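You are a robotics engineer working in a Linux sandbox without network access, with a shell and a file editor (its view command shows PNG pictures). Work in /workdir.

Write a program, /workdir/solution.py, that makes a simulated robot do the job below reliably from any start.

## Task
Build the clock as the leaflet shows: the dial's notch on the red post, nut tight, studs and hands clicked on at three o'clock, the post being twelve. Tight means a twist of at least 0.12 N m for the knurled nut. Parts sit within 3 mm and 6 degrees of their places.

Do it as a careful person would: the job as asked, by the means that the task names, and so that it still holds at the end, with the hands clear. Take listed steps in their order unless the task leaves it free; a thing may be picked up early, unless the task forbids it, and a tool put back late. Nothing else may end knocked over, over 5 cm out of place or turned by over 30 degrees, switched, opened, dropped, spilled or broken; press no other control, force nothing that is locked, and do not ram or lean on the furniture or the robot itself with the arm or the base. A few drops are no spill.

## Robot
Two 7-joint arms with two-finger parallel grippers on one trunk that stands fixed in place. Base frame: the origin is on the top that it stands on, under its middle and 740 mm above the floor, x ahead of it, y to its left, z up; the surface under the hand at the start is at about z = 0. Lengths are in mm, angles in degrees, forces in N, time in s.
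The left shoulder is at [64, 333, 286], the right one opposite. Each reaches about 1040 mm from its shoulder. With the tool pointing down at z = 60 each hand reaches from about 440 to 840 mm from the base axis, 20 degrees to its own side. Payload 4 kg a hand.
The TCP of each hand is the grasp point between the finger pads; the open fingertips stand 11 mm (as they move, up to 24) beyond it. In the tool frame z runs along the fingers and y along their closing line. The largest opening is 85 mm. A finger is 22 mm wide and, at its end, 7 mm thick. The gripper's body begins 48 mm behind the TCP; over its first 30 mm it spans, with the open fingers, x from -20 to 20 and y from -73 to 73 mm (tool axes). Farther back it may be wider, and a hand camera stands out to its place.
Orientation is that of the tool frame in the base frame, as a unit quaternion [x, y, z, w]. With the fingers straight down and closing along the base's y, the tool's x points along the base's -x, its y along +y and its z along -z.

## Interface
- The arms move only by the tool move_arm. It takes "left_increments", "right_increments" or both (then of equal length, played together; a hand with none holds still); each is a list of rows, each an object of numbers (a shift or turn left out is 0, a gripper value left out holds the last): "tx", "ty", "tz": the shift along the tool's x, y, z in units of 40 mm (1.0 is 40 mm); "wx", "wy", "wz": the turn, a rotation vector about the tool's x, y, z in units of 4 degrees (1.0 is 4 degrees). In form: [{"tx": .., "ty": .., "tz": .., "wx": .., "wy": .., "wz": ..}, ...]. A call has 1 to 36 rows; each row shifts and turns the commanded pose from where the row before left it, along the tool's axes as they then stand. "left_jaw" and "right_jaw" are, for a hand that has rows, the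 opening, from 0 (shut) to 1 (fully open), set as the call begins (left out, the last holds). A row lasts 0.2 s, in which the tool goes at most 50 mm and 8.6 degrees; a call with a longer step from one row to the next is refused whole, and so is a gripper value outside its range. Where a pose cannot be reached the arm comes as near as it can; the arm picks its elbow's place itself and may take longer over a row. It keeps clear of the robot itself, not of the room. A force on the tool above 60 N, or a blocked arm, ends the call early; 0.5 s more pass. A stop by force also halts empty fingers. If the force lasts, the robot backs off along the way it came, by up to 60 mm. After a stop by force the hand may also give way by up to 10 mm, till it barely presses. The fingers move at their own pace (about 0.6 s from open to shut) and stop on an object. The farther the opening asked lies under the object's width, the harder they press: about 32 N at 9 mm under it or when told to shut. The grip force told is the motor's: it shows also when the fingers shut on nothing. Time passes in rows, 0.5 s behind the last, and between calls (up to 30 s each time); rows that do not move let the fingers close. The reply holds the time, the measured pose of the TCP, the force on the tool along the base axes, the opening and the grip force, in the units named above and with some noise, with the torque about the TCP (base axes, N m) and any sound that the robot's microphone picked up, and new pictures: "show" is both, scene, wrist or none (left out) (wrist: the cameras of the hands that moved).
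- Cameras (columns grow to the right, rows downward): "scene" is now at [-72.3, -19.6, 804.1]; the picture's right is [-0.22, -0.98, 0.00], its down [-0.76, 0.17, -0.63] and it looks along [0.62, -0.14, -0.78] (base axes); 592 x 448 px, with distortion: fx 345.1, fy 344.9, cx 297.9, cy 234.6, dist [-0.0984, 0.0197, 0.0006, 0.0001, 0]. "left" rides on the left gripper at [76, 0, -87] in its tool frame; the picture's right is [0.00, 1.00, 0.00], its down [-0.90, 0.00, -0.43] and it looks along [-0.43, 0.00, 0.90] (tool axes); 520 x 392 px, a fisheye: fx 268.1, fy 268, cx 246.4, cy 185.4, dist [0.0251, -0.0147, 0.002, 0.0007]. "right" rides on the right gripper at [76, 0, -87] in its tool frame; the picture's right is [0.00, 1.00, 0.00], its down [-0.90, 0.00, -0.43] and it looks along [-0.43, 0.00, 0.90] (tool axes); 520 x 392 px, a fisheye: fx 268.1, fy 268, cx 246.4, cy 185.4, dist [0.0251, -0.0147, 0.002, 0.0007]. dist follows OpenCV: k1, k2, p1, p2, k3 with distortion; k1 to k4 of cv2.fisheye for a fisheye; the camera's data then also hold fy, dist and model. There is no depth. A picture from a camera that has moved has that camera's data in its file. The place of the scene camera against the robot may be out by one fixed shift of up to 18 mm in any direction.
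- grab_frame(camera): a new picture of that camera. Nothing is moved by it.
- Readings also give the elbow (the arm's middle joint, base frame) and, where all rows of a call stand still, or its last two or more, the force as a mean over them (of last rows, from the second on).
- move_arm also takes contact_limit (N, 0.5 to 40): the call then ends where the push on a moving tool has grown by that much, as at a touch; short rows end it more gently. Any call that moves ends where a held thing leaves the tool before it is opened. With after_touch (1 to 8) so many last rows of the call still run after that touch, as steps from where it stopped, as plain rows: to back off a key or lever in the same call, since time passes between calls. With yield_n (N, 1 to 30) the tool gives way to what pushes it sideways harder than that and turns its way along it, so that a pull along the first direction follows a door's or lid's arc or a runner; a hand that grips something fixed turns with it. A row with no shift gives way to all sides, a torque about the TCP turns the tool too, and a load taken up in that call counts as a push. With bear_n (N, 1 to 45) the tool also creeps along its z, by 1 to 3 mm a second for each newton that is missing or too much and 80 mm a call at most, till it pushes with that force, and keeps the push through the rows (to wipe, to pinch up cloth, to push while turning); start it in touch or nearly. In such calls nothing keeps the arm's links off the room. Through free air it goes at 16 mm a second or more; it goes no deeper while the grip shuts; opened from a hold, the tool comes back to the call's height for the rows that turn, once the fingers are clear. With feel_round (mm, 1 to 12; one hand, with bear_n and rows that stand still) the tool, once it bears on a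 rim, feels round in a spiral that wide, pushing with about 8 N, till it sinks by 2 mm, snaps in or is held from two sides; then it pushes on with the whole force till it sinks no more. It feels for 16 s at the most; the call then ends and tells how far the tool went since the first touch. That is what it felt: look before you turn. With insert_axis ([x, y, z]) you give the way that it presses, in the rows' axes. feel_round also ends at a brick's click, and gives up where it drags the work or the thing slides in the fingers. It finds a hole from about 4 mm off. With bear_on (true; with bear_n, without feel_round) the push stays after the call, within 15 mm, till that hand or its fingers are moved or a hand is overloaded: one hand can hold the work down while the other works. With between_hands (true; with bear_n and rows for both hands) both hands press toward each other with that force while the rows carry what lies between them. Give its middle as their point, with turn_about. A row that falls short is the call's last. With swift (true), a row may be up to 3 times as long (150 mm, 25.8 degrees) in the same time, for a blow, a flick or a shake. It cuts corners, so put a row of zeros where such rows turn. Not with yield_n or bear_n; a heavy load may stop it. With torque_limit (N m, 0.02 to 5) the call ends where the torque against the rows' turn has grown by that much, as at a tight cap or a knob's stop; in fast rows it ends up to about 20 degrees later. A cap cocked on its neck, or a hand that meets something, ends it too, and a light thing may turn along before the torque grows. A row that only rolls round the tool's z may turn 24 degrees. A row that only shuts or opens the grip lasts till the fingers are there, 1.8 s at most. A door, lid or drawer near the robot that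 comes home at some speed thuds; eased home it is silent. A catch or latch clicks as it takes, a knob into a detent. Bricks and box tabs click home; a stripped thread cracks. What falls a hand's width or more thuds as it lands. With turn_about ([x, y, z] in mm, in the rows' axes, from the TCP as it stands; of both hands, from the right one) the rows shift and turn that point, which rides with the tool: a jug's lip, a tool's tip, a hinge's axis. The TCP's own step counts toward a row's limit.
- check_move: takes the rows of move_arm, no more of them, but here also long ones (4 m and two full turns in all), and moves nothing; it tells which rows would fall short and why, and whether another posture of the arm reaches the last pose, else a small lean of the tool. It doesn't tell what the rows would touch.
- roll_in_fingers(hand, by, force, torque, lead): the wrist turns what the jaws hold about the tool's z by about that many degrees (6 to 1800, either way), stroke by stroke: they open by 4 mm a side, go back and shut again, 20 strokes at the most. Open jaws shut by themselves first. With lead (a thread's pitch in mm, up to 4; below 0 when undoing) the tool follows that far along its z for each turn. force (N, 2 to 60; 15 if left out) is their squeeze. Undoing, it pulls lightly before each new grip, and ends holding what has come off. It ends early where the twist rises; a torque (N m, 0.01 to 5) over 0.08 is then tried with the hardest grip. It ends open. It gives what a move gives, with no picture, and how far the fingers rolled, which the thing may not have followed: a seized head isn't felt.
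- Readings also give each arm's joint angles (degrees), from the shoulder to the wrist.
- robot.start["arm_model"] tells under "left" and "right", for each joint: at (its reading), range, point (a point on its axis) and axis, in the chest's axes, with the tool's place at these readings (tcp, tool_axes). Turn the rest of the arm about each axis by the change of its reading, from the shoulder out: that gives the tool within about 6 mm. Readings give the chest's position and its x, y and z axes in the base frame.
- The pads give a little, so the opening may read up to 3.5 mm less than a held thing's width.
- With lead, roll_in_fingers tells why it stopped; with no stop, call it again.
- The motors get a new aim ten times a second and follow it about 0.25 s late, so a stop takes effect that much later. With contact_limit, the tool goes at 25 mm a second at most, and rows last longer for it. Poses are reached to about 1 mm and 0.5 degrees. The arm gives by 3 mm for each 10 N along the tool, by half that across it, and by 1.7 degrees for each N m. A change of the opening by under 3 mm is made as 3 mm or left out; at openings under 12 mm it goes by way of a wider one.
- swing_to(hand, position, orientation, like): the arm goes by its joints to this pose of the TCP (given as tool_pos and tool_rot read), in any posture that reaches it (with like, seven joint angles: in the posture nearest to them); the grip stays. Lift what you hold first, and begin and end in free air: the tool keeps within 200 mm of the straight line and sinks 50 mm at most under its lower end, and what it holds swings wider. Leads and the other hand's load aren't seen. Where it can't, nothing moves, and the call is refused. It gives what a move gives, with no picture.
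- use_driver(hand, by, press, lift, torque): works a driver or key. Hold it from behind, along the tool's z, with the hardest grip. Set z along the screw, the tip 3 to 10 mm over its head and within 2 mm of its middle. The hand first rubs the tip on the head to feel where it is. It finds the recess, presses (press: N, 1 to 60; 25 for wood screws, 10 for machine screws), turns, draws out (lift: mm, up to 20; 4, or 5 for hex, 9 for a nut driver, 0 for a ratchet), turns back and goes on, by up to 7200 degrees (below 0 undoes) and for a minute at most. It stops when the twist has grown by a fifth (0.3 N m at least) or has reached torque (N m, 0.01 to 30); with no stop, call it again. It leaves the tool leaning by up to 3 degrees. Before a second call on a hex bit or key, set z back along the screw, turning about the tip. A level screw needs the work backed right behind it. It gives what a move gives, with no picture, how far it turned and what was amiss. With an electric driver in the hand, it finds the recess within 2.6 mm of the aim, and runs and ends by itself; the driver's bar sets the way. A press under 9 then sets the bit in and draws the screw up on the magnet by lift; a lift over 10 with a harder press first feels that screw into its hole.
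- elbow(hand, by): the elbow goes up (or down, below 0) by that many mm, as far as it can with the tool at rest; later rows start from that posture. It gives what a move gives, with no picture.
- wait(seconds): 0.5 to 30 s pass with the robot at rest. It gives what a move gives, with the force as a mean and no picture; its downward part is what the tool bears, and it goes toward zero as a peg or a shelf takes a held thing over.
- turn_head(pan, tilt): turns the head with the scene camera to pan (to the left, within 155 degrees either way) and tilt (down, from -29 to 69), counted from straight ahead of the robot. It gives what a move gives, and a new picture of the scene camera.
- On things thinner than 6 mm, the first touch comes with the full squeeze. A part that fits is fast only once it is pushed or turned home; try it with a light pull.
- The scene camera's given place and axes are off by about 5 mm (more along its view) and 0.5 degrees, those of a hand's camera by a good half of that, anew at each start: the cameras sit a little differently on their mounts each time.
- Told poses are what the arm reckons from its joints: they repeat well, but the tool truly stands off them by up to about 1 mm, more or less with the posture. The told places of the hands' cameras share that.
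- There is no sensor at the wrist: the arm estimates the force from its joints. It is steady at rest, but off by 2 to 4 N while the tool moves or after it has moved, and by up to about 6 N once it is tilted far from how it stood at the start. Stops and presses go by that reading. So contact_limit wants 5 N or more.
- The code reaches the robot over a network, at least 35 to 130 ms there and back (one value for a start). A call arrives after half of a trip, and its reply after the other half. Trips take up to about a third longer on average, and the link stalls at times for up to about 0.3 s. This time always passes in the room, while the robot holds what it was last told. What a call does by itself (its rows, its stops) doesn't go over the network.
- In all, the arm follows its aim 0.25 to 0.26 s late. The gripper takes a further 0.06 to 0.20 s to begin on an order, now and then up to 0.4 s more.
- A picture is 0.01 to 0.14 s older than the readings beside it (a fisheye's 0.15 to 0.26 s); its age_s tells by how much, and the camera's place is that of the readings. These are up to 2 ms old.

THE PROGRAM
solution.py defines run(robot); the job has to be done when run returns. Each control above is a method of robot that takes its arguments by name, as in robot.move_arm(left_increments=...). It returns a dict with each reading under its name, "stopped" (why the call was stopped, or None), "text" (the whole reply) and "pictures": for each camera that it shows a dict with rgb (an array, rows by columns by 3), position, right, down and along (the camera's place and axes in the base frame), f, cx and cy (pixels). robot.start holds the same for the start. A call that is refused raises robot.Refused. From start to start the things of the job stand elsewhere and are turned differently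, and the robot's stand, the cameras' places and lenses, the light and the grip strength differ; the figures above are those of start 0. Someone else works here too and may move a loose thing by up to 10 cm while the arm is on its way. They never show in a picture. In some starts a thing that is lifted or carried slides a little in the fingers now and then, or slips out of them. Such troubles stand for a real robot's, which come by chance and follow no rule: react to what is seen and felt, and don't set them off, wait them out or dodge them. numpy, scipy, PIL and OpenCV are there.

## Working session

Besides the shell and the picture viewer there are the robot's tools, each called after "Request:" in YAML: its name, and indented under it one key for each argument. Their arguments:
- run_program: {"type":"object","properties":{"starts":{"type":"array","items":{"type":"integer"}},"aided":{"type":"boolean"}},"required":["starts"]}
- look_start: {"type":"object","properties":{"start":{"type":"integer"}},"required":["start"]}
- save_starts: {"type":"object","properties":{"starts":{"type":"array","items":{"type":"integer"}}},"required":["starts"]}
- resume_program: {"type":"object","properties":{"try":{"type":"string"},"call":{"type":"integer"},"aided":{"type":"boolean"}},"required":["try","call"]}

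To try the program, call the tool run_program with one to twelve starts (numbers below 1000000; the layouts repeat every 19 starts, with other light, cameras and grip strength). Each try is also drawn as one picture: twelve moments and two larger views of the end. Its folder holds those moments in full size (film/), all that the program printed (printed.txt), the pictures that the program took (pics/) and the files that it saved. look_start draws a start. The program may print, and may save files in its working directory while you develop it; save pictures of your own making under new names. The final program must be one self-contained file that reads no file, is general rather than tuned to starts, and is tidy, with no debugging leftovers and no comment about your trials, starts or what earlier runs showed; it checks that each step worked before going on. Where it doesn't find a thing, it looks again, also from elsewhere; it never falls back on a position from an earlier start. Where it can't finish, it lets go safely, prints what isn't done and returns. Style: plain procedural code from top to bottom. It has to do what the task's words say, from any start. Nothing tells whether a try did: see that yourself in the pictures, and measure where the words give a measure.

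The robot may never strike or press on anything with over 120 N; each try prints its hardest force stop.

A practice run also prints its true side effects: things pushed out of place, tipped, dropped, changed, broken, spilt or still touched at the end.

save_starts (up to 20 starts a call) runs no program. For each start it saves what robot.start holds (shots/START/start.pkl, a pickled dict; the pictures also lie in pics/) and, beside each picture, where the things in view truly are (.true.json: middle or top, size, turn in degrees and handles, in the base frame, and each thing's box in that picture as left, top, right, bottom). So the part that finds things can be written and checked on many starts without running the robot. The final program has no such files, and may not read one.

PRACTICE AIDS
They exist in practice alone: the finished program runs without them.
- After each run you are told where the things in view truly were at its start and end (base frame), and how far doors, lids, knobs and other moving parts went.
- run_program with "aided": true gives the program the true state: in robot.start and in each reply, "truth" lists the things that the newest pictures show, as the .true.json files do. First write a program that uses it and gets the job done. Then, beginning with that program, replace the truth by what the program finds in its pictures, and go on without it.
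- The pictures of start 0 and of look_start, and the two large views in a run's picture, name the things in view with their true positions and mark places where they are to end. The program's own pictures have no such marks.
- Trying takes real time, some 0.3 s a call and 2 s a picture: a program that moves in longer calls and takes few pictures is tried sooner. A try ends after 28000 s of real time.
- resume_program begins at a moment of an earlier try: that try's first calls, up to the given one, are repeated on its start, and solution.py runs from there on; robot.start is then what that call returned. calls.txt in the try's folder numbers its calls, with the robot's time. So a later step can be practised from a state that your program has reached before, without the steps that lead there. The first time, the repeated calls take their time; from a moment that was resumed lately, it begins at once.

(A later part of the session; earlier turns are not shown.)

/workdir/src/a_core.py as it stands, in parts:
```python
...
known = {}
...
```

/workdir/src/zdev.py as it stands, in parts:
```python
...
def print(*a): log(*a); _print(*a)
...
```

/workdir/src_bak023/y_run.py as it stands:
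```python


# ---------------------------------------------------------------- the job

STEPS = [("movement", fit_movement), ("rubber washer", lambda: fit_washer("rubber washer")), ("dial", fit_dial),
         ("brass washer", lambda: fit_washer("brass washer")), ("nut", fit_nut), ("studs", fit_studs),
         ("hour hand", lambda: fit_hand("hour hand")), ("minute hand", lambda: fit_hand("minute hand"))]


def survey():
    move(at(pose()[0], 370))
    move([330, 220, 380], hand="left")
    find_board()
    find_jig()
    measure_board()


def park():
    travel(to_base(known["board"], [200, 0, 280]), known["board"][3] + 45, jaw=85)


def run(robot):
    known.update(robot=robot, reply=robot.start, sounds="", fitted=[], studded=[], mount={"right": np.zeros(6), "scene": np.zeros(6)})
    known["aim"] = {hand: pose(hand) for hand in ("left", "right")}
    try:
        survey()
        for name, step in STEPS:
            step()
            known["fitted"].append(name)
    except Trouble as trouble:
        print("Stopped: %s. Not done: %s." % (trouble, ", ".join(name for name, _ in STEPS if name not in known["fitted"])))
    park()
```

```bash
cd /workdir && cat src/f_dial.py
```

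```text
# ---------------------------------------------------------------- the dial

DIAL_RIM = ring(84.7, 6, 6, count=72)
PINCH_DEPTH = 20.0                              # how far the fingers reach in over the rim


def notch_way(view, dial):
    """The direction from the dial's middle to its red notch."""
    rim = np.array([[at(dial, dial[2] + 6) + radius * heading(way) for way in range(360)] for radius in (76, 78, 80, 82)])
    return float(uniform_filter1d(sample(redness(view), project(view, rim)).mean(0), 11, mode="wrap").argmax())


def sight_dial(guess):
    """Looks at the dial on its pedestal; gives its place, the yaw pointing to its notch."""
    for z in (170, 230):
        travel(at(guess, z) - 85 * heading(bearing(guess)), bearing(guess) + 180, min(lean_for(guess), -20), jaw=85)
        view = look()
        place, _ = match(view, brightness(view), guess, guess[2] + 6, 110, 2, rimmed(9, disc(DIAL_RADIUS, 70)), 95)[0]
        place, _ = fit_place([view], brightness, DIAL_RIM, np.r_[at(place, guess[2]), 0], [10, 10, 0, 0], (8, 4))
        place, share = fit_place([view], brightness, dial_outline(), np.r_[place[:3], notch_way(view, place)], [3, 3, 0, 5])
        log("  dial", place, share)
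        if share > 0.7:
            return place
    raise Trouble("the dial is not on its pedestal")


def spin_dial(middle, top, angle, yaw, lean):
    """Turns the dial about its middle by the friction of the open fingertips; yaw is the tool's at half the angle."""
    def touching(part, z):
        rotation = downward(yaw + (part - 0.5) * angle, lean)
        return at(middle, z) - rotation @ [-11, 0, tip_reach(85)], rotation

    travel(touching(0, top + 25)[0], yaw - angle / 2, lean, jaw=85)
    if np.linalg.norm(pose()[0] - touching(0, top + 25)[0]) > 12:
        raise Trouble("the dial is out of reach")
    move(*touching(0, top + 7), step=10)
    move(*touching(0, top - 8), step=1.5, contact_limit=5)
    z = (pose()[0] + pose()[1] @ [-11, 0, tip_reach(85)])[2] - 4
    move(*touching(0, z), step=2, still=1)
    follow("right", [touching(part, z) for part in np.linspace(0.1, 1, 10)], swing=5, still=1)
    move(*touching(1, top + 30), step=10)


def pinching(way, tilt):
    """Tool pointing along way and down by tilt, one finger above the other, its camera on the left."""
    along, side = heading(way) * np.cos(np.radians(tilt)) - UP * np.sin(np.radians(tilt)), heading(way + 90)
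    return np.c_[side, np.cross(along, side), along]


def wedge_gap(angle):
    """The opening at which fingers that stand at this angle to the dial touch both of its faces."""
    return (6 + PINCH_DEPTH * np.sin(np.radians(angle))) / np.cos(np.radians(angle))


def rim_pose(dial, way, lifted):
    """The tool's pose at the near rim while the dial is tipped by lifted over the far edge of its pedestal."""
    rotation, opening = pinching(way, 40 - lifted), wedge_gap(40 - 2 * lifted)
    corner = dial[:3] + 35 * heading(way) - 120 * pinching(way, lifted)[:, 2]
    return corner + rotation @ [0, opening / 2, PINCH_DEPTH - tip_reach(opening)], rotation


def pinch_way(dial):
    """The direction to pinch the dial in that keeps the gripper farthest from the jig."""
    def room(way):
        return min(clearance(obstacles, *rim_pose(dial, way, lifted), 0, wedge_gap(40 - 2 * lifted) + 8)
                   for lifted in (0, 10, 20))

    obstacles, straight = fixed_obstacles(), known["board"][3] + 180
    log("  pinch rooms", [round(room(straight + angle)) for angle in range(-30, 16, 5)])
    return straight + max(range(-30, 16, 5), key=lambda angle: min(room(straight + angle), 8) - abs(angle + 20) / 50)


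def lift_dial(dial, way):
    """Wedges the fingers on the dial's rim, tips it until they lie flat on it, and lifts it. False where it stays behind."""
    position, rotation = rim_pose(dial, way, 0)
    travel(at(dial, 150) - 120 * heading(way), way - 90)
    before = position - 40 * rotation[:, 2]
    if not arrive([(before + 60 * UP, rotation), (before, rotation)], jaw=wedge_gap(40) + 8):
        raise Trouble("the dial is out of reach")
    if move(position, rotation, step=5, contact_limit=8, still=1)["stopped"] and np.linalg.norm(pose()[0] - position) > 4:
        move(before, rotation, step=10)
        return False
    set_jaw(0)
    follow("right", [rim_pose(dial, way, lifted) for lifted in np.linspace(2, 20, 10)], step=10, still=2)
    shift(40 * UP, step=8)
    return holding_dial()


def holding_dial():
    return 2 < gap() < 9


def return_dial(dial, way):
    """Lets the pinched dial down on its pedestal again."""
    position, rotation = rim_pose(dial, way, 20)
    arrive([(at(pose()[0], max(pose()[0][2], TRAVEL_Z)), pose()[1]), (position + 60 * UP, rotation)], step=20, swing=4)
    approach(position, rotation, (12, 0), limit=5)
    set_jaw(12)
    follow("right", [rim_pose(dial, way, lifted) for lifted in np.linspace(18, 0, 10)], step=10, jaw=wedge_gap(40) + 8)
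    position, rotation = known["aim"]["right"]
    arrive([(position - 40 * rotation[:, 2], rotation), (at(position - 40 * rotation[:, 2], 150), rotation)], step=10)
    arrive([(at(dial, 170) - 120 * heading(way), downward(way - 90))], jaw=85)


def lay_dial(dial, way):
    """Carries the pinched dial over the shaft and lowers it there, its notch at the red post.

    False where its hole misses the shaft; it is then still held."""
    def carrying(middle, z, way, tilt):
        return at(middle, z) - pinching(way, tilt) @ [0, -3, DIAL_RADIUS - PINCH_DEPTH + tip_reach(6)], pinching(way, tilt)

    jig = known["jig"]
    final = way + wrap(jig[3] - dial[3])
    arrive([carrying(dial, TRAVEL_Z, way, 20), carrying(jig, TRAVEL_Z, final, 8)], step=20, swing=4)
    if holding_dial():
        approach(*carrying(jig, 65, final, 8), (33, 27, 22, 0), limit=5)
    log("  dial lowered to", (pose()[0] - carrying(jig, 0, final, 8)[0]))
    if holding_dial() and (pose()[0] - carrying(jig, 0, final, 8)[0])[2] > 80.5:
        return False
    set_jaw(18)
    shift(-35 * heading(final), step=3, contact_limit=10)
    arrive([(known["aim"]["right"][0] + 80 * UP, known["aim"]["right"][1])])
    arrive([(at(jig, 190) - 60 * heading(final), downward(final - 90))], jaw=85)
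    return True


def dial_on_jig():
    """Measures the dial on the jig from two sides: its place, and its tilt about x and y."""
    jig, views = known["jig"], []
    for roll in (130, 230) if roll_now() < 180 else (230, 130):
        travel(at(jig, 150) - 10 * heading(bearing(jig) + roll), bearing(jig) + roll, jaw=85)
        views.append(look())
    start = np.r_[at(jig, SEAT["dial"] + 3), jig[3], 0, 0]
    dial, _ = fit_place(views, brightness, DIAL_RIM, start, [5, 5, 5, 0, 4, 4], (14, 8, 4))
    dial[3] = notch_way(views[0], dial)
    dial, share = fit_place(views, brightness, dial_outline(), dial, [3, 3, 3, 5, 3, 3])
    log("  dial on jig", dial - np.r_[jig, 0, 0], share)
    if share < 0.6 or apart(dial, jig) > 6:
        raise Trouble("the dial is not on the shaft")
    return dial


def fit_dial():
    """Turns the dial on its pedestal so that it arrives notch to post, carries it over and sees that it lies flat."""
    dial = to_base(known["board"], PEDESTAL)
    for _ in range(20):
        dial = sight_dial(dial)
        way, jig = pinch_way(dial), known["jig"]
        final = known["board"][3] + wrap(jig[3] - known["board"][3], 90) + 180 - 27
        missing = wrap(jig[3] - (final - way) - dial[3])
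        log("  dial way", way, "final", final, "missing", missing)
        if abs(missing) > 6:
            spin_dial(dial, dial[2] + 6, np.clip(missing / 0.95, -72, 72), bearing(dial) + 180, min(lean_for(dial), -15))
        elif sight_jig() and lift_dial(dial, way):
            if lay_dial(dial, way):
                break
            return_dial(dial, way)
    else:
        raise Trouble("the dial could not be brought onto the shaft")
    for attempt in range(5):
        dial, jig = dial_on_jig(), known["jig"]
        off = wrap(jig[3] - dial[3])
        if abs(dial[2] - SEAT["dial"]) < 2 and np.hypot(*dial[4:]) < 2 and abs(off) < 3:
            known["jig"] = np.r_[dial[:2], 0, dial[3]]
            return
        yaw = min((jig[3], jig[3] + 180), key=lambda yaw: abs(roll_of(yaw, jig) - 180))
        spin_dial(jig, dial[2] + 6, off + np.sign(off) * (1 + attempt), yaw, -8)
    raise Trouble("the dial doesn't lie flat with its notch on the post")
```

```bash
cd /workdir && python - <<'E'
from PIL import Image
d='runs/053_start142/'
ims=[Image.open(d+p).convert('RGB') for p in ['film/10_177s.png','film/11_201s.png','pics/121_right.png','pics/145_right.png','pics/148_right.png']]
print([i.size for i in ims])
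W=Image.new('RGB',(1600,1100))
x=0
for i in ims[:2]:
    w,h=i.size
    c=i.crop((int(w*0.22),int(h*0.25),int(w*0.58),int(h*0.65))).resize((800,666),Image.LANCZOS)
    W.paste(c,(x,0));x+=800
x=0
for i in ims[2:]:
    W.paste(i,(x,680));x+=530
W.save('v/f142.png')
E
```

```text
[(640, 400), (640, 400), (520, 392), (520, 392), (520, 392)]
```

View /workdir/v/f142.png

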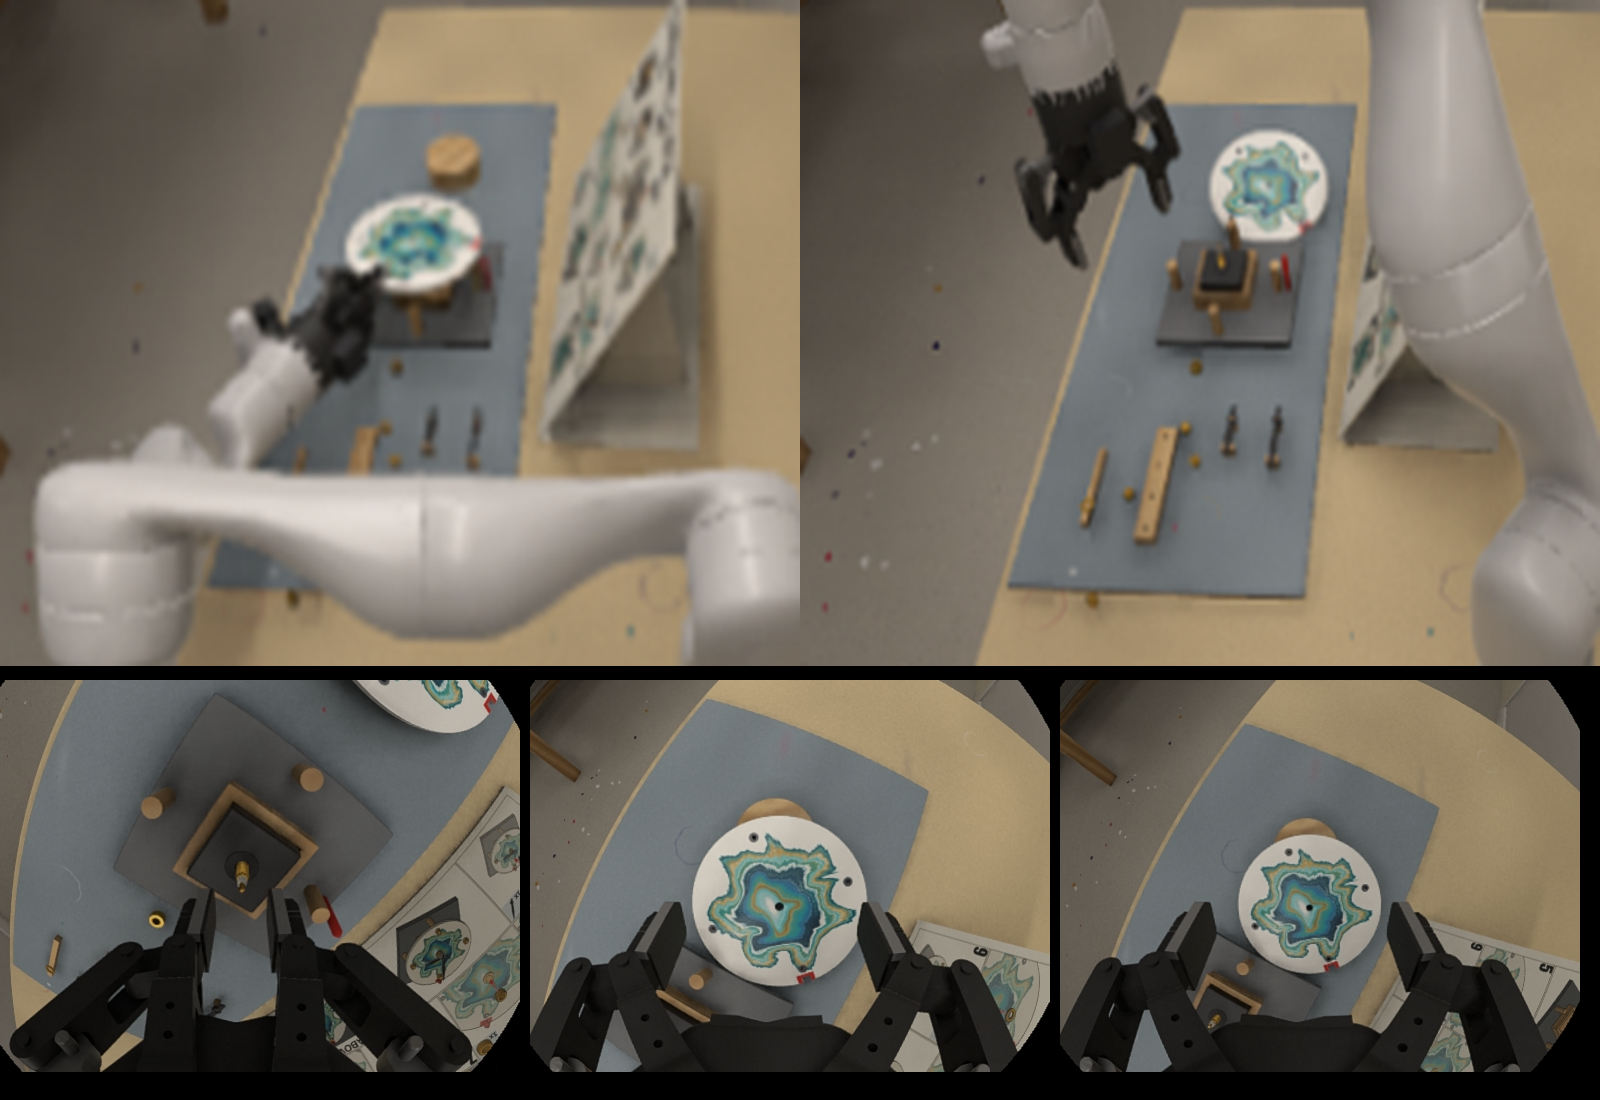

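```bash
cd /workdir && cp solution.py sol_053.py && cp -r src src_bak053 && cat > solution.py <<'E'
import numpy as np
from scipy.spatial.transform import Rotation
def run(robot):
    s=robot.start
    print({k:s[k] for k in ('t','stopped','right_tool_pos','right_tool_rot','right_finger_gap','right_ft_force','right_ft_torque','right_grip_force') if k in s})
    print(s.get('text','')[:600])
    for cam in ('right','scene'):
        r=robot.grab_frame(camera=cam)
        for t in r.get('truth',[]):
            if 'dial' in t['name'] or 'jig' in t['name']:
                print(cam,t)
                R=Rotation.from_quat(s['right_tool_rot']).as_matrix()
                print('   in tool',np.round(R.T@(np.array(t['middle'])-s['right_tool_pos']),1))
E
cat src/zdev.py; cat drop.py | head -60
```

```text
# ---- development hooks
import pickle as _pk, sys as _sys
np.set_printoptions(linewidth=200, suppress=True, precision=2)
_look, _command, _print = look, command, print
_log = open("log.txt", "w")
def log(*a): _print(*a, file=_log, flush=True)
def print(*a): log(*a); _print(*a)
def _state(): return {k: x for k, x in known.items() if k not in ("robot", "reply")}
def _truth(r):
    if "truth" in r: known["truth"] = r["truth"]
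def tru(name):
    return [t for t in known.get("truth", []) if t["name"] == name]
def look(camera="right"):
    r = known["robot"].grab_frame(camera=camera); _truth(r)
    v = view_of(r["pictures"][camera], camera)
    n = known["npic"] = known.get("npic", 0) + 1
    d = {k: x for k, x in v.items() if k not in ("image", "free")}
    known["ncall"] = known.get("ncall", 0) + 1
    d["known"] = _state()
    d["who"] = [_sys._getframe(i).f_code.co_name for i in (1, 2)]
    _pk.dump(d, open("v%03d.pkl" % n, "wb"))
    log("   [%d] pic %d %s %s" % (known["ncall"], n, camera, d["who"]))
    if "truth" in r: open("truth.txt", "a").write("pic %d: %s\n" % (n, "; ".join("%s %s y%s t%s" % (t["name"], t["centre"], t["yaw"], t["tilt"]) for t in r["truth"] if t["name"] not in ("leaflet", "clock work board"))))
    return v
def command(name, **a):
    known["ncall"] = known.get("ncall", 0) + 1
    r = _command(name, **a)
    h = "left" if ("left_increments" in a or a.get("hand") == "left") else "right"
    opts = {k.replace("_increments", "").replace("contact_limit", "cl"): (len(x) if k.endswith("increments") else (round(x, 2) if isinstance(x, float) else x)) for k, x in a.items() if k not in ("position", "orientation", "like") and x is not None}
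    extra = {k: x for k, x in r.items() if not k.startswith(("left", "right", "chest", "head", "stopped")) and k not in ("text", "pictures", "t", "stopped", "truth")}
    e = pose(h)[0] - known["aim"][h][0]
    log("   [%d] t%.0f %s%s p%s e%s F%s g%s/%s %s %s" % (known["ncall"], r["t"], "" if name == "move_arm" else name, str(opts).replace("'", ""), r[h + "_tool_pos"], np.round(e, 1), r[h + "_ft_force"], r[h + "_finger_gap"], r[h + "_grip_force"], (r["stopped"] or "")[:250], str(extra)[:500] if extra else ""))
    open("texts.txt", "a").write("[%d] %s\n" % (known["ncall"], r["text"]))
    return r
def mark(label):
    _pk.dump(_state(), open("state_%s.pkl" % label, "wb")); log("== mark", label, "call", known.get("ncall", 0))
def begin(robot, path=None):
    known.update(robot=robot, reply=robot.start, clicks=0, counted=0, misses=0, dragged=False, fitted=[], studded=[], mount={c: np.zeros(6) for c in ("left", "right", "scene")})
    known["aim"] = {h: pose(h) for h in ("left", "right")}
    _truth(robot.start)
    if path:
        known.update(_pk.loads(path))
def true_offset(place):
    T = [np.array(t["centre"]) - place[:3] for t in known.get("truth", [])]
    return min(T, key=lambda d: np.hypot(*d[:2]) + 0.3 * abs(d[2] - 5)) if T else np.zeros(3)
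STEPS = [(n, lambda n=n: fit_part(n)) for n in ORDER]
_bo=bring_over
RNG=np.random.RandomState()
DROPS={}
def bring_over(grip, seat, ways):
    if DROPS.get(grip['kind']):
        how=DROPS[grip['kind']].pop(0)
        here,jig=pose()[0],known['jig']; far=apart(here,jig); d=heading(angle_of(here-jig[:3])) if far>100 else heading(known['board'][3])
        if how=='low' and far>175: p=at(jig,here[2])+d*RNG.uniform(170,far)
        elif how=='dial': p=at(jig,125)+d*RNG.uniform(25,70)
        elif how=='mid': p=at(jig,125)+d*RNG.uniform(90,160)
        else: p=at(jig,RNG.uniform(80,125))+d*min(far,170)
        moving=how!='high' and apart(here,p)>50
        travel(p+moving*45*d, yaw_of(pose()[1]), grip['lean'], height=p[2])
        move(p-moving*15*d,step=16,jaw=PARTS[grip['kind']]['width']+10,still=2); known['lost']=pose()[0]
        look(); T=tru({'movement':'clock movement','nut':'knurled nut','stud':'hour stud'}.get(grip['kind'],grip['kind']))
        T=min(T,key=lambda t:apart(t['centre'],p)) if T else None
        log('DROP',grip['kind'],how,T and (np.round(to_local(known['board'],T['centre'])),T['centre'],T['tilt']))
        return None
    return _bo(grip, seat, ways)
def run(robot):
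    begin(robot,STATE)
    RNG.seed(int(abs(robot.start['right_tool_pos'][0]*10)))
    DROPS.update({k:list(v) for k,v in PLAN.items()})
    import traceback
    try:
        if STATE is None: survey(); mark('survey')
        for name, step in STEPS[:LAST]:
            if name in known['fitted']: continue
            step(); known["fitted"].append(name); mark(name.replace(' ','_'))
        print('all done')
    except Trouble as trouble:
        print("Stopped:", trouble, known['fitted'])
    except Exception:
        print(traceback.format_exc()[-900:])
    withdraw()
```

Request:
resume_program:
  try: "053_start142"
  call: 105
  aided: true

```text
start 142: the program crashed; ended at 168 s after 1 calls; force stops 0; side effects: clock dial is still touched; picture: runs/054_start142/film.png
truly, at the start (base frame, mm): clock jig middle [680.0, -437.0, 38.0], turned 135.0 degrees; clock movement middle [705.0, -234.0, 30.0], turned -15.0 degrees; rubber washer middle [592.0, -178.0, 17.0], turned 135.0 degrees; poured dial middle [843.0, -592.0, 39.0], turned 100.0 degrees; brass washer middle [557.0, -143.0, 17.0], turned 135.0 degrees; knurled nut middle [622.0, -337.0, 10.0], turned -9.0 degrees; hour stud middle [557.0, -280.0, 13.0], turned -157.0 degrees; hour stud middle [518.0, -266.0, 13.0], turned -77.0 degrees; hour stud middle [535.0, -186.0, 13.0], turned 73.0 degrees; hour stud middle [467.0, -95.0, 7.0], turned 85.0 degrees; hour hand middle [513.0, -315.0, 21.0], turned 135.0 degrees; minute hand middle [467.0, -347.0, 21.0], turned 45.0 degrees; leaflet middle [496.0, -629.0, 133.0], turned 133.0 degrees; clock work board middle [700.0, -417.0, 18.0], turned 135.0 degrees
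truly, at the end (base frame, mm): clock jig middle [680.0, -437.0, 38.0], turned 135.0 degrees; clock movement middle [684.0, -432.0, 60.0], turned 135.0 degrees; rubber washer middle [684.0, -432.0, 54.0], turned 12.0 degrees; poured dial middle [844.0, -592.0, 90.0], turned 136.0 degrees; brass washer middle [557.0, -143.0, 17.0], turned 135.0 degrees; knurled nut middle [622.0, -337.0, 10.0], turned -9.0 degrees; hour stud middle [557.0, -280.0, 13.0], turned -157.0 degrees; hour stud middle [518.0, -266.0, 13.0], turned -77.0 degrees; hour stud middle [535.0, -186.0, 13.0], turned 73.0 degrees; hour stud middle [467.0, -95.0, 7.0], turned 85.0 degrees; hour hand middle [513.0, -315.0, 21.0], turned 135.0 degrees; minute hand middle [467.0, -347.0, 21.0], turned 45.0 degrees; clock work board middle [700.0, -417.0, 18.0], turned 135.0 degrees; leaflet middle [496.0, -629.0, 133.0], turned 133.0 degrees
{'t': 167.9, 'stopped': None, 'right_tool_pos': [813.7, -516.4, 121.2], 'right_tool_rot': [0.806, 0.143, 0.101, 0.565], 'right_finger_gap': 5.9, 'right_ft_force': [-0.2, -0.1, 0.0], 'right_ft_torque': [0.1, -0.24, 0.12], 'right_grip_force': 31.3}
t: 167.9
left_tool_pos: [330.7, 219.9, 380.2]
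left_tool_rot: [0.0, 1.0, 0.0, 0.0]
left_ft_force: [0.6, -0.6, 0.2]
left_ft_torque: [0.06, 0.06, 0.07]
left_finger_gap: 85.0
left_grip_force: 0.0
left_joint angles: [2.0, -2.6, -18.6, 95.4, -0.8, 87.0, 159.4]
left_elbow: [39.1, 336.1, 706.0]
right_tool_pos: [813.7, -516.4, 121.2]
right_tool_rot: [0.806, 0.143, 0.101, 0.565]
right_ft_force: [-0.2, -0.1, 0.0]
right_ft_torque: [0.1, -0.24, 0.12]
right_finger_gap: 5.9
right_grip_force: 31.3
right_joint angles: [21.9, 76.8, 39.5, 53.4, 41.3, 51.6, -20.4]
right_elbow: [443.9, -184.2, 378.3]
right joints 
right {'name': 'clock jig', 'centre': [680.0, -437.0, 38.0], 'size': [164.0, 176.0, 63.0], 'yaw': 135.0, 'tilt': 0, 'foot_top_z': [6.0, 69.0]}
Traceback (most recent call last):
  File "solution.py", line 13, in run
    print('   in tool',np.round(R.T@(np.array(t['middle'])-s['right_tool_pos']),1))
                                              ~^^^^^^^^^^
KeyError: 'middle'
```

Request:
resume_program:
  try: "053_start142"
  call: 106
  aided: true

```text
start 142: the program crashed; ended at 173 s after 1 calls; force stops 0; side effects: clock dial is still touched; picture: runs/055_start142/film.png
truly, at the start (base frame, mm): clock jig middle [680.0, -437.0, 38.0], turned 135.0 degrees; clock movement middle [705.0, -234.0, 30.0], turned -15.0 degrees; rubber washer middle [592.0, -178.0, 17.0], turned 135.0 degrees; poured dial middle [843.0, -592.0, 39.0], turned 100.0 degrees; brass washer middle [557.0, -143.0, 17.0], turned 135.0 degrees; knurled nut middle [622.0, -337.0, 10.0], turned -9.0 degrees; hour stud middle [557.0, -280.0, 13.0], turned -157.0 degrees; hour stud middle [518.0, -266.0, 13.0], turned -77.0 degrees; hour stud middle [535.0, -186.0, 13.0], turned 73.0 degrees; hour stud middle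 [467.0, -95.0, 7.0], turned 85.0 degrees; hour hand middle [513.0, -315.0, 21.0], turned 135.0 degrees; minute hand middle [467.0, -347.0, 21.0], turned 45.0 degrees; leaflet middle [496.0, -629.0, 133.0], turned 133.0 degrees; clock work board middle [700.0, -417.0, 18.0], turned 135.0 degrees
truly, at the end (base frame, mm): clock jig middle [680.0, -437.0, 38.0], turned 135.0 degrees; clock movement middle [684.0, -432.0, 60.0], turned 135.0 degrees; rubber washer middle [684.0, -432.0, 54.0], turned 12.0 degrees; poured dial middle [685.0, -428.0, 127.0], turned 135.0 degrees; knurled nut middle [622.0, -337.0, 10.0], turned -9.0 degrees; hour stud middle [557.0, -280.0, 13.0], turned -157.0 degrees; hour stud middle [518.0, -266.0, 13.0], turned -77.0 degrees; hour stud middle [535.0, -186.0, 13.0], turned 73.0 degrees; hour hand middle [513.0, -315.0, 21.0], turned 135.0 degrees; minute hand middle [467.0, -347.0, 21.0], turned 45.0 degrees; clock work board middle [700.0, -417.0, 18.0], turned 135.0 degrees; leaflet middle [496.0, -629.0, 133.0], turned 133.0 degrees
{'t': 172.5, 'stopped': None, 'right_tool_pos': [653.0, -348.2, 140.9], 'right_tool_rot': [0.744, 0.13, 0.113, 0.646], 'right_finger_gap': 5.9, 'right_ft_force': [0.0, 0.9, 1.5], 'right_ft_torque': [0.16, 0.0, 0.2], 'right_grip_force': 31.5}
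t: 172.5
left_tool_pos: [330.7, 219.9, 380.2]
left_tool_rot: [0.0, 1.0, 0.0, 0.0]
left_ft_force: [0.6, -0.6, 0.2]
left_mean force: [0.62, -0.6, 0.19]
left_ft_torque: [0.08, 0.05, 0.08]
left_finger_gap: 85.0
left_grip_force: 0.0
left_joint angles: [2.0, -2.6, -18.6, 95.4, -0.8, 87.0, 159.4]
left_elbow: [39.1, 335.9, 706.1]
right_tool_pos: [653.0, -348.2, 140.9]
right_tool_rot: [0.744, 0.13, 0.113, 0.646]
right_ft_force: [0.0, 0.9, 1.5]
right_mean force: [-0.04, 0.48, 1.55]
right_ft_torque: [0.16, 0.0, 0.2]
right_finger_gap: 5.9
right_grip_force: 31.5
right_joint angles: [52.4, 75.3, 45.1, 81.1,
right {'name': 'clock jig', 'centre': [680.0, -437.0, 38.0], 'size': [164.0, 176.0, 63.0], 'yaw': 135.0, 'tilt': 0, 'foot_top_z': [6.0, 69.0]}
Traceback (most recent call last):
  File "solution.py", line 13, in run
    print('   in tool',np.round(R.T@(np.array(t['middle'])-s['right_tool_pos']),1))
                                              ~^^^^^^^^^^
KeyError: 'middle'
```

Request:
resume_program:
  try: "053_start142"
  call: 110
  aided: true

```text
start 142: the program crashed; ended at 177 s after 1 calls; force stops 0; side effects: clock dial is still touched; picture: runs/056_start142/film.png
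truly, at the start (base frame, mm): clock jig middle [680.0, -437.0, 38.0], turned 135.0 degrees; clock movement middle [705.0, -234.0, 30.0], turned -15.0 degrees; rubber washer middle [592.0, -178.0, 17.0], turned 135.0 degrees; poured dial middle [843.0, -592.0, 39.0], turned 100.0 degrees; brass washer middle [557.0, -143.0, 17.0], turned 135.0 degrees; knurled nut middle [622.0, -337.0, 10.0], turned -9.0 degrees; hour stud middle [557.0, -280.0, 13.0], turned -157.0 degrees; hour stud middle [518.0, -266.0, 13.0], turned -77.0 degrees; hour stud middle [535.0, -186.0, 13.0], turned 73.0 degrees; hour stud middle [467.0, -95.0, 7.0], turned 85.0 degrees; hour hand middle [513.0, -315.0, 21.0], turned 135.0 degrees; minute hand middle [467.0, -347.0, 21.0], turned 45.0 degrees; leaflet middle [496.0, -629.0, 133.0], turned 133.0 degrees; clock work board middle [700.0, -417.0, 18.0], turned 135.0 degrees
truly, at the end (base frame, mm): clock jig middle [680.0, -437.0, 38.0], turned 135.0 degrees; clock movement middle [684.0, -432.0, 60.0], turned 135.0 degrees; rubber washer middle [684.0, -432.0, 54.0], turned 12.0 degrees; poured dial middle [680.0, -435.0, 87.0], turned 133.0 degrees; knurled nut middle [622.0, -337.0, 10.0], turned -9.0 degrees; hour stud middle [557.0, -280.0, 13.0], turned -157.0 degrees; hour stud middle [518.0, -266.0, 13.0], turned -77.0 degrees; hour stud middle [535.0, -186.0, 13.0], turned 73.0 degrees; hour hand middle [513.0, -315.0, 21.0], turned 135.0 degrees; minute hand middle [467.0, -347.0, 21.0], turned 45.0 degrees; clock work board middle [700.0, -417.0, 18.0], turned 135.0 degrees; leaflet middle [496.0, -629.0, 133.0], turned 133.0 degrees
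{'t': 176.8, 'stopped': "stopped in row 3 (right hand): the force on the tool changed by as much as was asked; the commanded pose now lies on the row's line, as far along as the tool got", 'right_tool_pos': [653.2, -349.0, 101.6], 'right_tool_rot': [0.742, 0.135, 0.119, 0.646], 'right_finger_gap': 5.9, 'right_ft_force': [-0.2, -0.6, 3.8], 'right_ft_torque': [0.27, -0.05, 0.32], 'right_grip_force': 31.3}
t: 176.8
left_tool_pos: [330.7, 219.9, 380.2]
left_tool_rot: [0.0, 1.0, 0.0, 0.0]
left_ft_force: [0.6, -0.6, 0.2]
left_ft_torque: [0.06, 0.04, 0.06]
left_finger_gap: 85.0
left_grip_force: 0.0
left_joint angles: [2.0, -2.6, -18.6, 95.4, -0.8, 87.0, 159.4]
left_elbow: [39.1, 336.1, 706.0]
right_tool_pos: [653.2, -349.0, 101.6]
right_tool_rot: [0.742, 0.135, 0.119, 0.646]
right_ft_force: [-0.2, -0.6, 3.8]
right_ft_torque: [0.27, -0.05, 0.32]
right_finger_gap: 5.9
right_grip_force: 31.3
right_joint angles: [52.1, 79.7, 44.3, 79.9, 42.3, 58.9, -44.4]
right_elbow: [319.9, -7.2, 357.3]
right joints a
right {'name': 'clock jig', 'centre': [680.0, -437.0, 38.0], 'size': [164.0, 176.0, 63.0], 'yaw': 135.0, 'tilt': 0, 'foot_top_z': [6.0, 69.0]}
Traceback (most recent call last):
  File "solution.py", line 13, in run
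    print('   in tool',np.round(R.T@(np.array(t['middle'])-s['right_tool_pos']),1))
                                              ~^^^^^^^^^^
KeyError: 'middle'
```

Request:
resume_program:
  try: "053_start142"
  call: 113
  aided: true

```text
start 142: the program crashed; ended at 184 s after 1 calls; force stops 0; side effects: clock dial is still touched; picture: runs/057_start142/film.png
truly, at the start (base frame, mm): clock jig middle [680.0, -437.0, 38.0], turned 135.0 degrees; clock movement middle [705.0, -234.0, 30.0], turned -15.0 degrees; rubber washer middle [592.0, -178.0, 17.0], turned 135.0 degrees; poured dial middle [843.0, -592.0, 39.0], turned 100.0 degrees; brass washer middle [557.0, -143.0, 17.0], turned 135.0 degrees; knurled nut middle [622.0, -337.0, 10.0], turned -9.0 degrees; hour stud middle [557.0, -280.0, 13.0], turned -157.0 degrees; hour stud middle [518.0, -266.0, 13.0], turned -77.0 degrees; hour stud middle [535.0, -186.0, 13.0], turned 73.0 degrees; hour stud middle [467.0, -95.0, 7.0], turned 85.0 degrees; hour hand middle [513.0, -315.0, 21.0], turned 135.0 degrees; minute hand middle [467.0, -347.0, 21.0], turned 45.0 degrees; leaflet middle [496.0, -629.0, 133.0], turned 133.0 degrees; clock work board middle [700.0, -417.0, 18.0], turned 135.0 degrees
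truly, at the end (base frame, mm): clock jig middle [680.0, -437.0, 38.0], turned 135.0 degrees; clock movement middle [684.0, -432.0, 60.0], turned 135.0 degrees; poured dial middle [839.0, -600.0, 51.0], turned 133.0 degrees; hour stud middle [535.0, -186.0, 13.0], turned 73.0 degrees; clock work board middle [700.0, -417.0, 18.0], turned 135.0 degrees; leaflet middle [496.0, -629.0, 133.0], turned 133.0 degrees
{'t': 183.5, 'stopped': None, 'right_tool_pos': [814.8, -517.0, 82.8], 'right_tool_rot': [0.804, 0.145, 0.102, 0.568], 'right_finger_gap': 5.9, 'right_ft_force': [0.8, -1.2, 3.0], 'right_ft_torque': [0.04, -0.18, 0.43], 'right_grip_force': 31.3}
t: 183.5
left_tool_pos: [330.7, 219.9, 380.2]
left_tool_rot: [0.0, 1.0, 0.0, 0.0]
left_ft_force: [0.7, -0.7, 0.2]
left_ft_torque: [0.09, 0.04, 0.09]
left_finger_gap: 85.0
left_grip_force: 0.0
left_joint angles: [2.0, -2.6, -18.6, 95.4, -0.8, 87.0, 159.4]
left_elbow: [39.1, 336.1, 706.0]
right_tool_pos: [814.8, -517.0, 82.8]
right_tool_rot: [0.804, 0.145, 0.102, 0.568]
right_ft_force: [0.8, -1.2, 3.0]
right_ft_torque: [0.04, -0.18, 0.43]
right_finger_gap: 5.9
right_grip_force: 31.3
right_joint angles: [21.5, 81.0, 39.5, 51.6, 41.7, 51.3, -23.3]
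right_elbow: [449.9, -184.2, 347.3]
right joints a
right {'name': 'clock jig', 'centre': [680.0, -437.0, 38.0], 'size': [164.0, 176.0, 63.0], 'yaw': 135.0, 'tilt': 0, 'foot_top_z': [6.0, 69.0]}
Traceback (most recent call last):
  File "solution.py", line 13, in run
    print('   in tool',np.round(R.T@(np.array(t['middle'])-s['right_tool_pos']),1))
                                              ~^^^^^^^^^^
KeyError: 'middle'
```

```bash
cd /workdir && cat > solution.py <<'E'
import numpy as np
from scipy.spatial.transform import Rotation
def run(robot):
    s=robot.start
    print({k:s[k] for k in ('t','stopped','right_tool_pos','right_tool_rot','right_finger_gap','right_ft_force','right_ft_torque','right_grip_force') if k in s})
    for cam in ('right','scene'):
        r=robot.grab_frame(camera=cam)
        for t in r.get('truth',[]):
            if 'dial' in t['name']:
                R=Rotation.from_quat(s['right_tool_rot']).as_matrix()
                print(cam,t['centre'],t['yaw'],t['tilt'],'   in tool',np.round(R.T@(np.array(t['centre'])-s['right_tool_pos']),1))
E
```

```text
(no output)
```

Request:
resume_program:
  try: "053_start142"
  call: 114
  aided: true

```text
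start 142: the program ran to its end; ended at 185 s after 2 calls; force stops 0; side effects: clock dial is still touched; picture: runs/058_start142/film.png
truly, at the start (base frame, mm): clock jig middle [680.0, -437.0, 38.0], turned 135.0 degrees; clock movement middle [705.0, -234.0, 30.0], turned -15.0 degrees; rubber washer middle [592.0, -178.0, 17.0], turned 135.0 degrees; poured dial middle [843.0, -592.0, 39.0], turned 100.0 degrees; brass washer middle [557.0, -143.0, 17.0], turned 135.0 degrees; knurled nut middle [622.0, -337.0, 10.0], turned -9.0 degrees; hour stud middle [557.0, -280.0, 13.0], turned -157.0 degrees; hour stud middle [518.0, -266.0, 13.0], turned -77.0 degrees; hour stud middle [535.0, -186.0, 13.0], turned 73.0 degrees; hour stud middle [467.0, -95.0, 7.0], turned 85.0 degrees; hour hand middle [513.0, -315.0, 21.0], turned 135.0 degrees; minute hand middle [467.0, -347.0, 21.0], turned 45.0 degrees; leaflet middle [496.0, -629.0, 133.0], turned 133.0 degrees; clock work board middle [700.0, -417.0, 18.0], turned 135.0 degrees
truly, at the end (base frame, mm): clock jig middle [680.0, -437.0, 38.0], turned 135.0 degrees; clock movement middle [684.0, -432.0, 60.0], turned 135.0 degrees; poured dial middle [839.0, -600.0, 49.0], turned 133.0 degrees; hour stud middle [535.0, -186.0, 13.0], turned 73.0 degrees; clock work board middle [700.0, -417.0, 18.0], turned 135.0 degrees; leaflet middle [496.0, -629.0, 133.0], turned 133.0 degrees
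{'t': 184.9, 'stopped': None, 'right_tool_pos': [814.6, -516.8, 81.3], 'right_tool_rot': [0.805, 0.146, 0.1, 0.566], 'right_finger_gap': 11.9, 'right_ft_force': [-0.5, -1.7, 2.0], 'right_ft_torque': [0.27, -0.12, 0.44], 'right_grip_force': 0.4}
right [839.0, -600.0, 49.0] 133.0 17    in tool [-6.  -1.1 92.3]
scene [839.0, -600.0, 49.0] 133.0 17    in tool [-6.  -1.1 92.3]
```

Request:
resume_program:
  try: "053_start142"
  call: 115
  aided: true

```text
start 142: the program ran to its end; ended at 188 s after 2 calls; force stops 0; side effects: none; picture: runs/059_start142/film.png
truly, at the start (base frame, mm): clock jig middle [680.0, -437.0, 38.0], turned 135.0 degrees; clock movement middle [705.0, -234.0, 30.0], turned -15.0 degrees; rubber washer middle [592.0, -178.0, 17.0], turned 135.0 degrees; poured dial middle [843.0, -592.0, 39.0], turned 100.0 degrees; brass washer middle [557.0, -143.0, 17.0], turned 135.0 degrees; knurled nut middle [622.0, -337.0, 10.0], turned -9.0 degrees; hour stud middle [557.0, -280.0, 13.0], turned -157.0 degrees; hour stud middle [518.0, -266.0, 13.0], turned -77.0 degrees; hour stud middle [535.0, -186.0, 13.0], turned 73.0 degrees; hour stud middle [467.0, -95.0, 7.0], turned 85.0 degrees; hour hand middle [513.0, -315.0, 21.0], turned 135.0 degrees; minute hand middle [467.0, -347.0, 21.0], turned 45.0 degrees; leaflet middle [496.0, -629.0, 133.0], turned 133.0 degrees; clock work board middle [700.0, -417.0, 18.0], turned 135.0 degrees
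truly, at the end (base frame, mm): clock jig middle [680.0, -437.0, 38.0], turned 135.0 degrees; clock movement middle [684.0, -432.0, 60.0], turned 135.0 degrees; poured dial middle [839.0, -601.0, 39.0], turned 132.0 degrees; hour stud middle [535.0, -186.0, 13.0], turned 73.0 degrees; hour hand middle [513.0, -315.0, 21.0], turned 135.0 degrees; minute hand middle [467.0, -347.0, 21.0], turned 45.0 degrees; clock work board middle [700.0, -417.0, 18.0], turned 135.0 degrees; leaflet middle [496.0, -629.0, 133.0], turned 133.0 degrees
{'t': 187.6, 'stopped': None, 'right_tool_pos': [814.8, -516.9, 49.6], 'right_tool_rot': [0.891, 0.161, 0.075, 0.418], 'right_finger_gap': 32.9, 'right_ft_force': [-0.1, -0.1, 1.7], 'right_ft_torque': [-0.15, 0.03, 0.26], 'right_grip_force': 0.0}
right [839.0, -601.0, 39.0] 132.0 0    in tool [-6.7 47.6 73.9]
scene [839.0, -601.0, 39.0] 132.0 0    in tool [-6.7 47.6 73.9]
```

Request:
resume_program:
  try: "053_start142"
  call: 116
  aided: true

```text
start 142: the program ran to its end; ended at 191 s after 2 calls; force stops 0; side effects: none; picture: runs/060_start142/film.png
truly, at the start (base frame, mm): clock jig middle [680.0, -437.0, 38.0], turned 135.0 degrees; clock movement middle [705.0, -234.0, 30.0], turned -15.0 degrees; rubber washer middle [592.0, -178.0, 17.0], turned 135.0 degrees; poured dial middle [843.0, -592.0, 39.0], turned 100.0 degrees; brass washer middle [557.0, -143.0, 17.0], turned 135.0 degrees; knurled nut middle [622.0, -337.0, 10.0], turned -9.0 degrees; hour stud middle [557.0, -280.0, 13.0], turned -157.0 degrees; hour stud middle [518.0, -266.0, 13.0], turned -77.0 degrees; hour stud middle [535.0, -186.0, 13.0], turned 73.0 degrees; hour stud middle [467.0, -95.0, 7.0], turned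 85.0 degrees; hour hand middle [513.0, -315.0, 21.0], turned 135.0 degrees; minute hand middle [467.0, -347.0, 21.0], turned 45.0 degrees; leaflet middle [496.0, -629.0, 133.0], turned 133.0 degrees; clock work board middle [700.0, -417.0, 18.0], turned 135.0 degrees
truly, at the end (base frame, mm): clock jig middle [680.0, -437.0, 38.0], turned 135.0 degrees; clock movement middle [684.0, -432.0, 60.0], turned 135.0 degrees; rubber washer middle [684.0, -432.0, 54.0], turned 12.0 degrees; poured dial middle [839.0, -601.0, 39.0], turned 132.0 degrees; knurled nut middle [622.0, -337.0, 10.0], turned -9.0 degrees; hour stud middle [518.0, -266.0, 13.0], turned -77.0 degrees; hour stud middle [535.0, -186.0, 13.0], turned 73.0 degrees; hour hand middle [513.0, -315.0, 21.0], turned 135.0 degrees; minute hand middle [467.0, -347.0, 21.0], turned 45.0 degrees; clock work board middle [700.0, -417.0, 18.0], turned 135.0 degrees; leaflet middle [496.0, -629.0, 133.0], turned 133.0 degrees
{'t': 191.0, 'stopped': None, 'right_tool_pos': [804.0, -488.7, 151.1], 'right_tool_rot': [0.891, 0.161, 0.075, 0.417], 'right_finger_gap': 32.9, 'right_ft_force': [1.5, -0.7, 1.5], 'right_ft_torque': [0.19, 0.1, -0.02], 'right_grip_force': 0.1}
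right [839.0, -601.0, 39.0] 132.0 0    in tool [ -6.4 -10.8 162. ]
scene [839.0, -601.0, 39.0] 132.0 0    in tool [ -6.4 -10.8 162. ]
```

Request:
resume_program:
  try: "053_start142"
  call: 117
  aided: true

```text
start 142: the program ran to its end; ended at 194 s after 2 calls; force stops 0; side effects: none; picture: runs/061_start142/film.png
truly, at the start (base frame, mm): clock jig middle [680.0, -437.0, 38.0], turned 135.0 degrees; clock movement middle [705.0, -234.0, 30.0], turned -15.0 degrees; rubber washer middle [592.0, -178.0, 17.0], turned 135.0 degrees; poured dial middle [843.0, -592.0, 39.0], turned 100.0 degrees; brass washer middle [557.0, -143.0, 17.0], turned 135.0 degrees; knurled nut middle [622.0, -337.0, 10.0], turned -9.0 degrees; hour stud middle [557.0, -280.0, 13.0], turned -157.0 degrees; hour stud middle [518.0, -266.0, 13.0], turned -77.0 degrees; hour stud middle [535.0, -186.0, 13.0], turned 73.0 degrees; hour stud middle [467.0, -95.0, 7.0], turned 85.0 degrees; hour hand middle [513.0, -315.0, 21.0], turned 135.0 degrees; minute hand middle [467.0, -347.0, 21.0], turned 45.0 degrees; leaflet middle [496.0, -629.0, 133.0], turned 133.0 degrees; clock work board middle [700.0, -417.0, 18.0], turned 135.0 degrees
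truly, at the end (base frame, mm): clock jig middle [680.0, -437.0, 38.0], turned 135.0 degrees; clock movement middle [684.0, -432.0, 60.0], turned 135.0 degrees; rubber washer middle [684.0, -432.0, 54.0], turned 12.0 degrees; poured dial middle [839.0, -601.0, 39.0], turned 132.0 degrees; knurled nut middle [622.0, -337.0, 10.0], turned -9.0 degrees; hour stud middle [557.0, -280.0, 13.0], turned -157.0 degrees; hour stud middle [518.0, -266.0, 13.0], turned -77.0 degrees; hour stud middle [535.0, -186.0, 13.0], turned 73.0 degrees; hour hand middle [513.0, -315.0, 21.0], turned 135.0 degrees; minute hand middle [467.0, -347.0, 21.0], turned 45.0 degrees; clock work board middle [700.0, -417.0, 18.0], turned 135.0 degrees; leaflet middle [496.0, -629.0, 133.0], turned 133.0 degrees
{'t': 193.3, 'stopped': None, 'right_tool_pos': [799.9, -480.9, 164.5], 'right_tool_rot': [0.975, 0.178, 0.027, 0.13], 'right_finger_gap': 85.0, 'right_ft_force': [0.7, -0.7, 0.9], 'right_ft_torque': [0.07, 0.03, 0.06], 'right_grip_force': 0.0}
right [839.0, -601.0, 39.0] 132.0 0    in tool [ -6.8  88.7 154.2]
scene [839.0, -601.0, 39.0] 132.0 0    in tool [ -6.8  88.7 154.2]
```

Request:
resume_program:
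  try: "053_start142"
  call: 118
  aided: true

```text
start 142: the program ran to its end; ended at 196 s after 2 calls; force stops 0; side effects: none; picture: runs/062_start142/film.png
truly, at the start (base frame, mm): clock jig middle [680.0, -437.0, 38.0], turned 135.0 degrees; clock movement middle [705.0, -234.0, 30.0], turned -15.0 degrees; rubber washer middle [592.0, -178.0, 17.0], turned 135.0 degrees; poured dial middle [843.0, -592.0, 39.0], turned 100.0 degrees; brass washer middle [557.0, -143.0, 17.0], turned 135.0 degrees; knurled nut middle [622.0, -337.0, 10.0], turned -9.0 degrees; hour stud middle [557.0, -280.0, 13.0], turned -157.0 degrees; hour stud middle [518.0, -266.0, 13.0], turned -77.0 degrees; hour stud middle [535.0, -186.0, 13.0], turned 73.0 degrees; hour stud middle [467.0, -95.0, 7.0], turned 85.0 degrees; hour hand middle [513.0, -315.0, 21.0], turned 135.0 degrees; minute hand middle [467.0, -347.0, 21.0], turned 45.0 degrees; leaflet middle [496.0, -629.0, 133.0], turned 133.0 degrees; clock work board middle [700.0, -417.0, 18.0], turned 135.0 degrees
truly, at the end (base frame, mm): clock jig middle [680.0, -437.0, 38.0], turned 135.0 degrees; clock movement middle [684.0, -432.0, 60.0], turned 135.0 degrees; rubber washer middle [684.0, -432.0, 54.0], turned 12.0 degrees; poured dial middle [839.0, -601.0, 39.0], turned 132.0 degrees; knurled nut middle [622.0, -337.0, 10.0], turned -9.0 degrees; hour stud middle [518.0, -266.0, 13.0], turned -77.0 degrees; hour stud middle [535.0, -186.0, 13.0], turned 73.0 degrees; hour hand middle [513.0, -315.0, 21.0], turned 135.0 degrees; minute hand middle [467.0, -347.0, 21.0], turned 45.0 degrees; clock work board middle [700.0, -417.0, 18.0], turned 135.0 degrees; leaflet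 middle [496.0, -629.0, 133.0], turned 133.0 degrees
{'t': 196.1, 'stopped': None, 'right_tool_pos': [761.5, -564.4, 170.8], 'right_tool_rot': [0.939, -0.151, 0.305, 0.05], 'right_finger_gap': 85.0, 'right_ft_force': [0.6, -0.1, 1.7], 'right_ft_torque': [-0.27, 0.14, -0.2], 'right_grip_force': 0.1}
right [839.0, -601.0, 39.0] 132.0 0    in tool [ -8.7  10.2 156.6]
scene [839.0, -601.0, 39.0] 132.0 0    in tool [ -8.7  10.2 156.6]
```

```bash
cd /workdir && cp sol_053.py solution.py && cat >> solution.py <<'E'

_command = command
_n = [0]
def command(name, **a):
    r = _command(name, **a)
    if "rubber washer" in known["fitted"]:
        T = [t for t in r.get("truth", []) if "dial" in t["name"]]
        print(r["t"], r["right_tool_pos"], r["right_finger_gap"], r["right_ft_force"], (r["stopped"] or "")[:30], r.get("heard", ""), T and (T[0]["centre"], T[0]["yaw"], T[0]["tilt"]))
    return r
ORDER = ORDER[:3]
E
cat src/y_run.py
```

```text
# ---------------------------------------------------------------- the job

ORDER = ("movement", "rubber washer", "dial", "brass washer", "nut", "studs", "hour hand", "minute hand")


def fit_part(name):
    """Does one step of the leaflet and checks it."""
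    if name == "movement":
        fit_movement()
    elif name in WASHERS:
        fit_washer(name)
    elif name == "dial":
        fit_dial()
    elif name == "nut":
        fit_nut()
    elif name == "studs":
        fit_studs()
    else:
        fit_hand(name)


def survey():
    """Moves the left arm out of the way, brings the right one into its working posture and measures the bench."""
    move([330, 220, 380], hand="left")
    take_posture()
    find_board()
    find_jig()
    measure_board()


def withdraw():
    """Sets down on the board whatever the hand still holds, and takes the hand away from the clock."""
    known["aim"]["right"] = pose()
    move(at(pose()[0], max(pose()[0][2], TRAVEL_Z)), step=8)
    if "board" not in known:
        return
    if gap() > 2 and known["reply"]["right_grip_force"] > 2:
        patch = to_base(known["board"], [160, -40, TRAVEL_Z])
        move(patch)
        move(at(patch, 15), step=5, contact_limit=6)
        set_jaw(gap() + 10)
        move(patch, step=8)
    travel(to_base(known["board"], [200, 0, 280]), known["board"][3] + 45, jaw=85)


def run(robot):
    known.clear()
    known.update(robot=robot, reply=robot.start, clicks=0, counted=0, fitted=[], studded=[])
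    known["mount"] = {camera: np.zeros(6) for camera in ("right", "scene")}
    known["aim"] = {hand: pose(hand) for hand in ("left", "right")}
    try:
        survey()
        for name in ORDER:
            fit_part(name)
            known["fitted"].append(name)
        print("The clock is built.")
    except (Trouble, robot.Refused) as trouble:
        print("Stopped: %s. Not done: %s." % (trouble, ", ".join(name for name in ORDER if name not in known["fitted"])))
    try:
        withdraw()
    except (Trouble, robot.Refused) as trouble:
        print("The hand could not be withdrawn: %s." % trouble)
```

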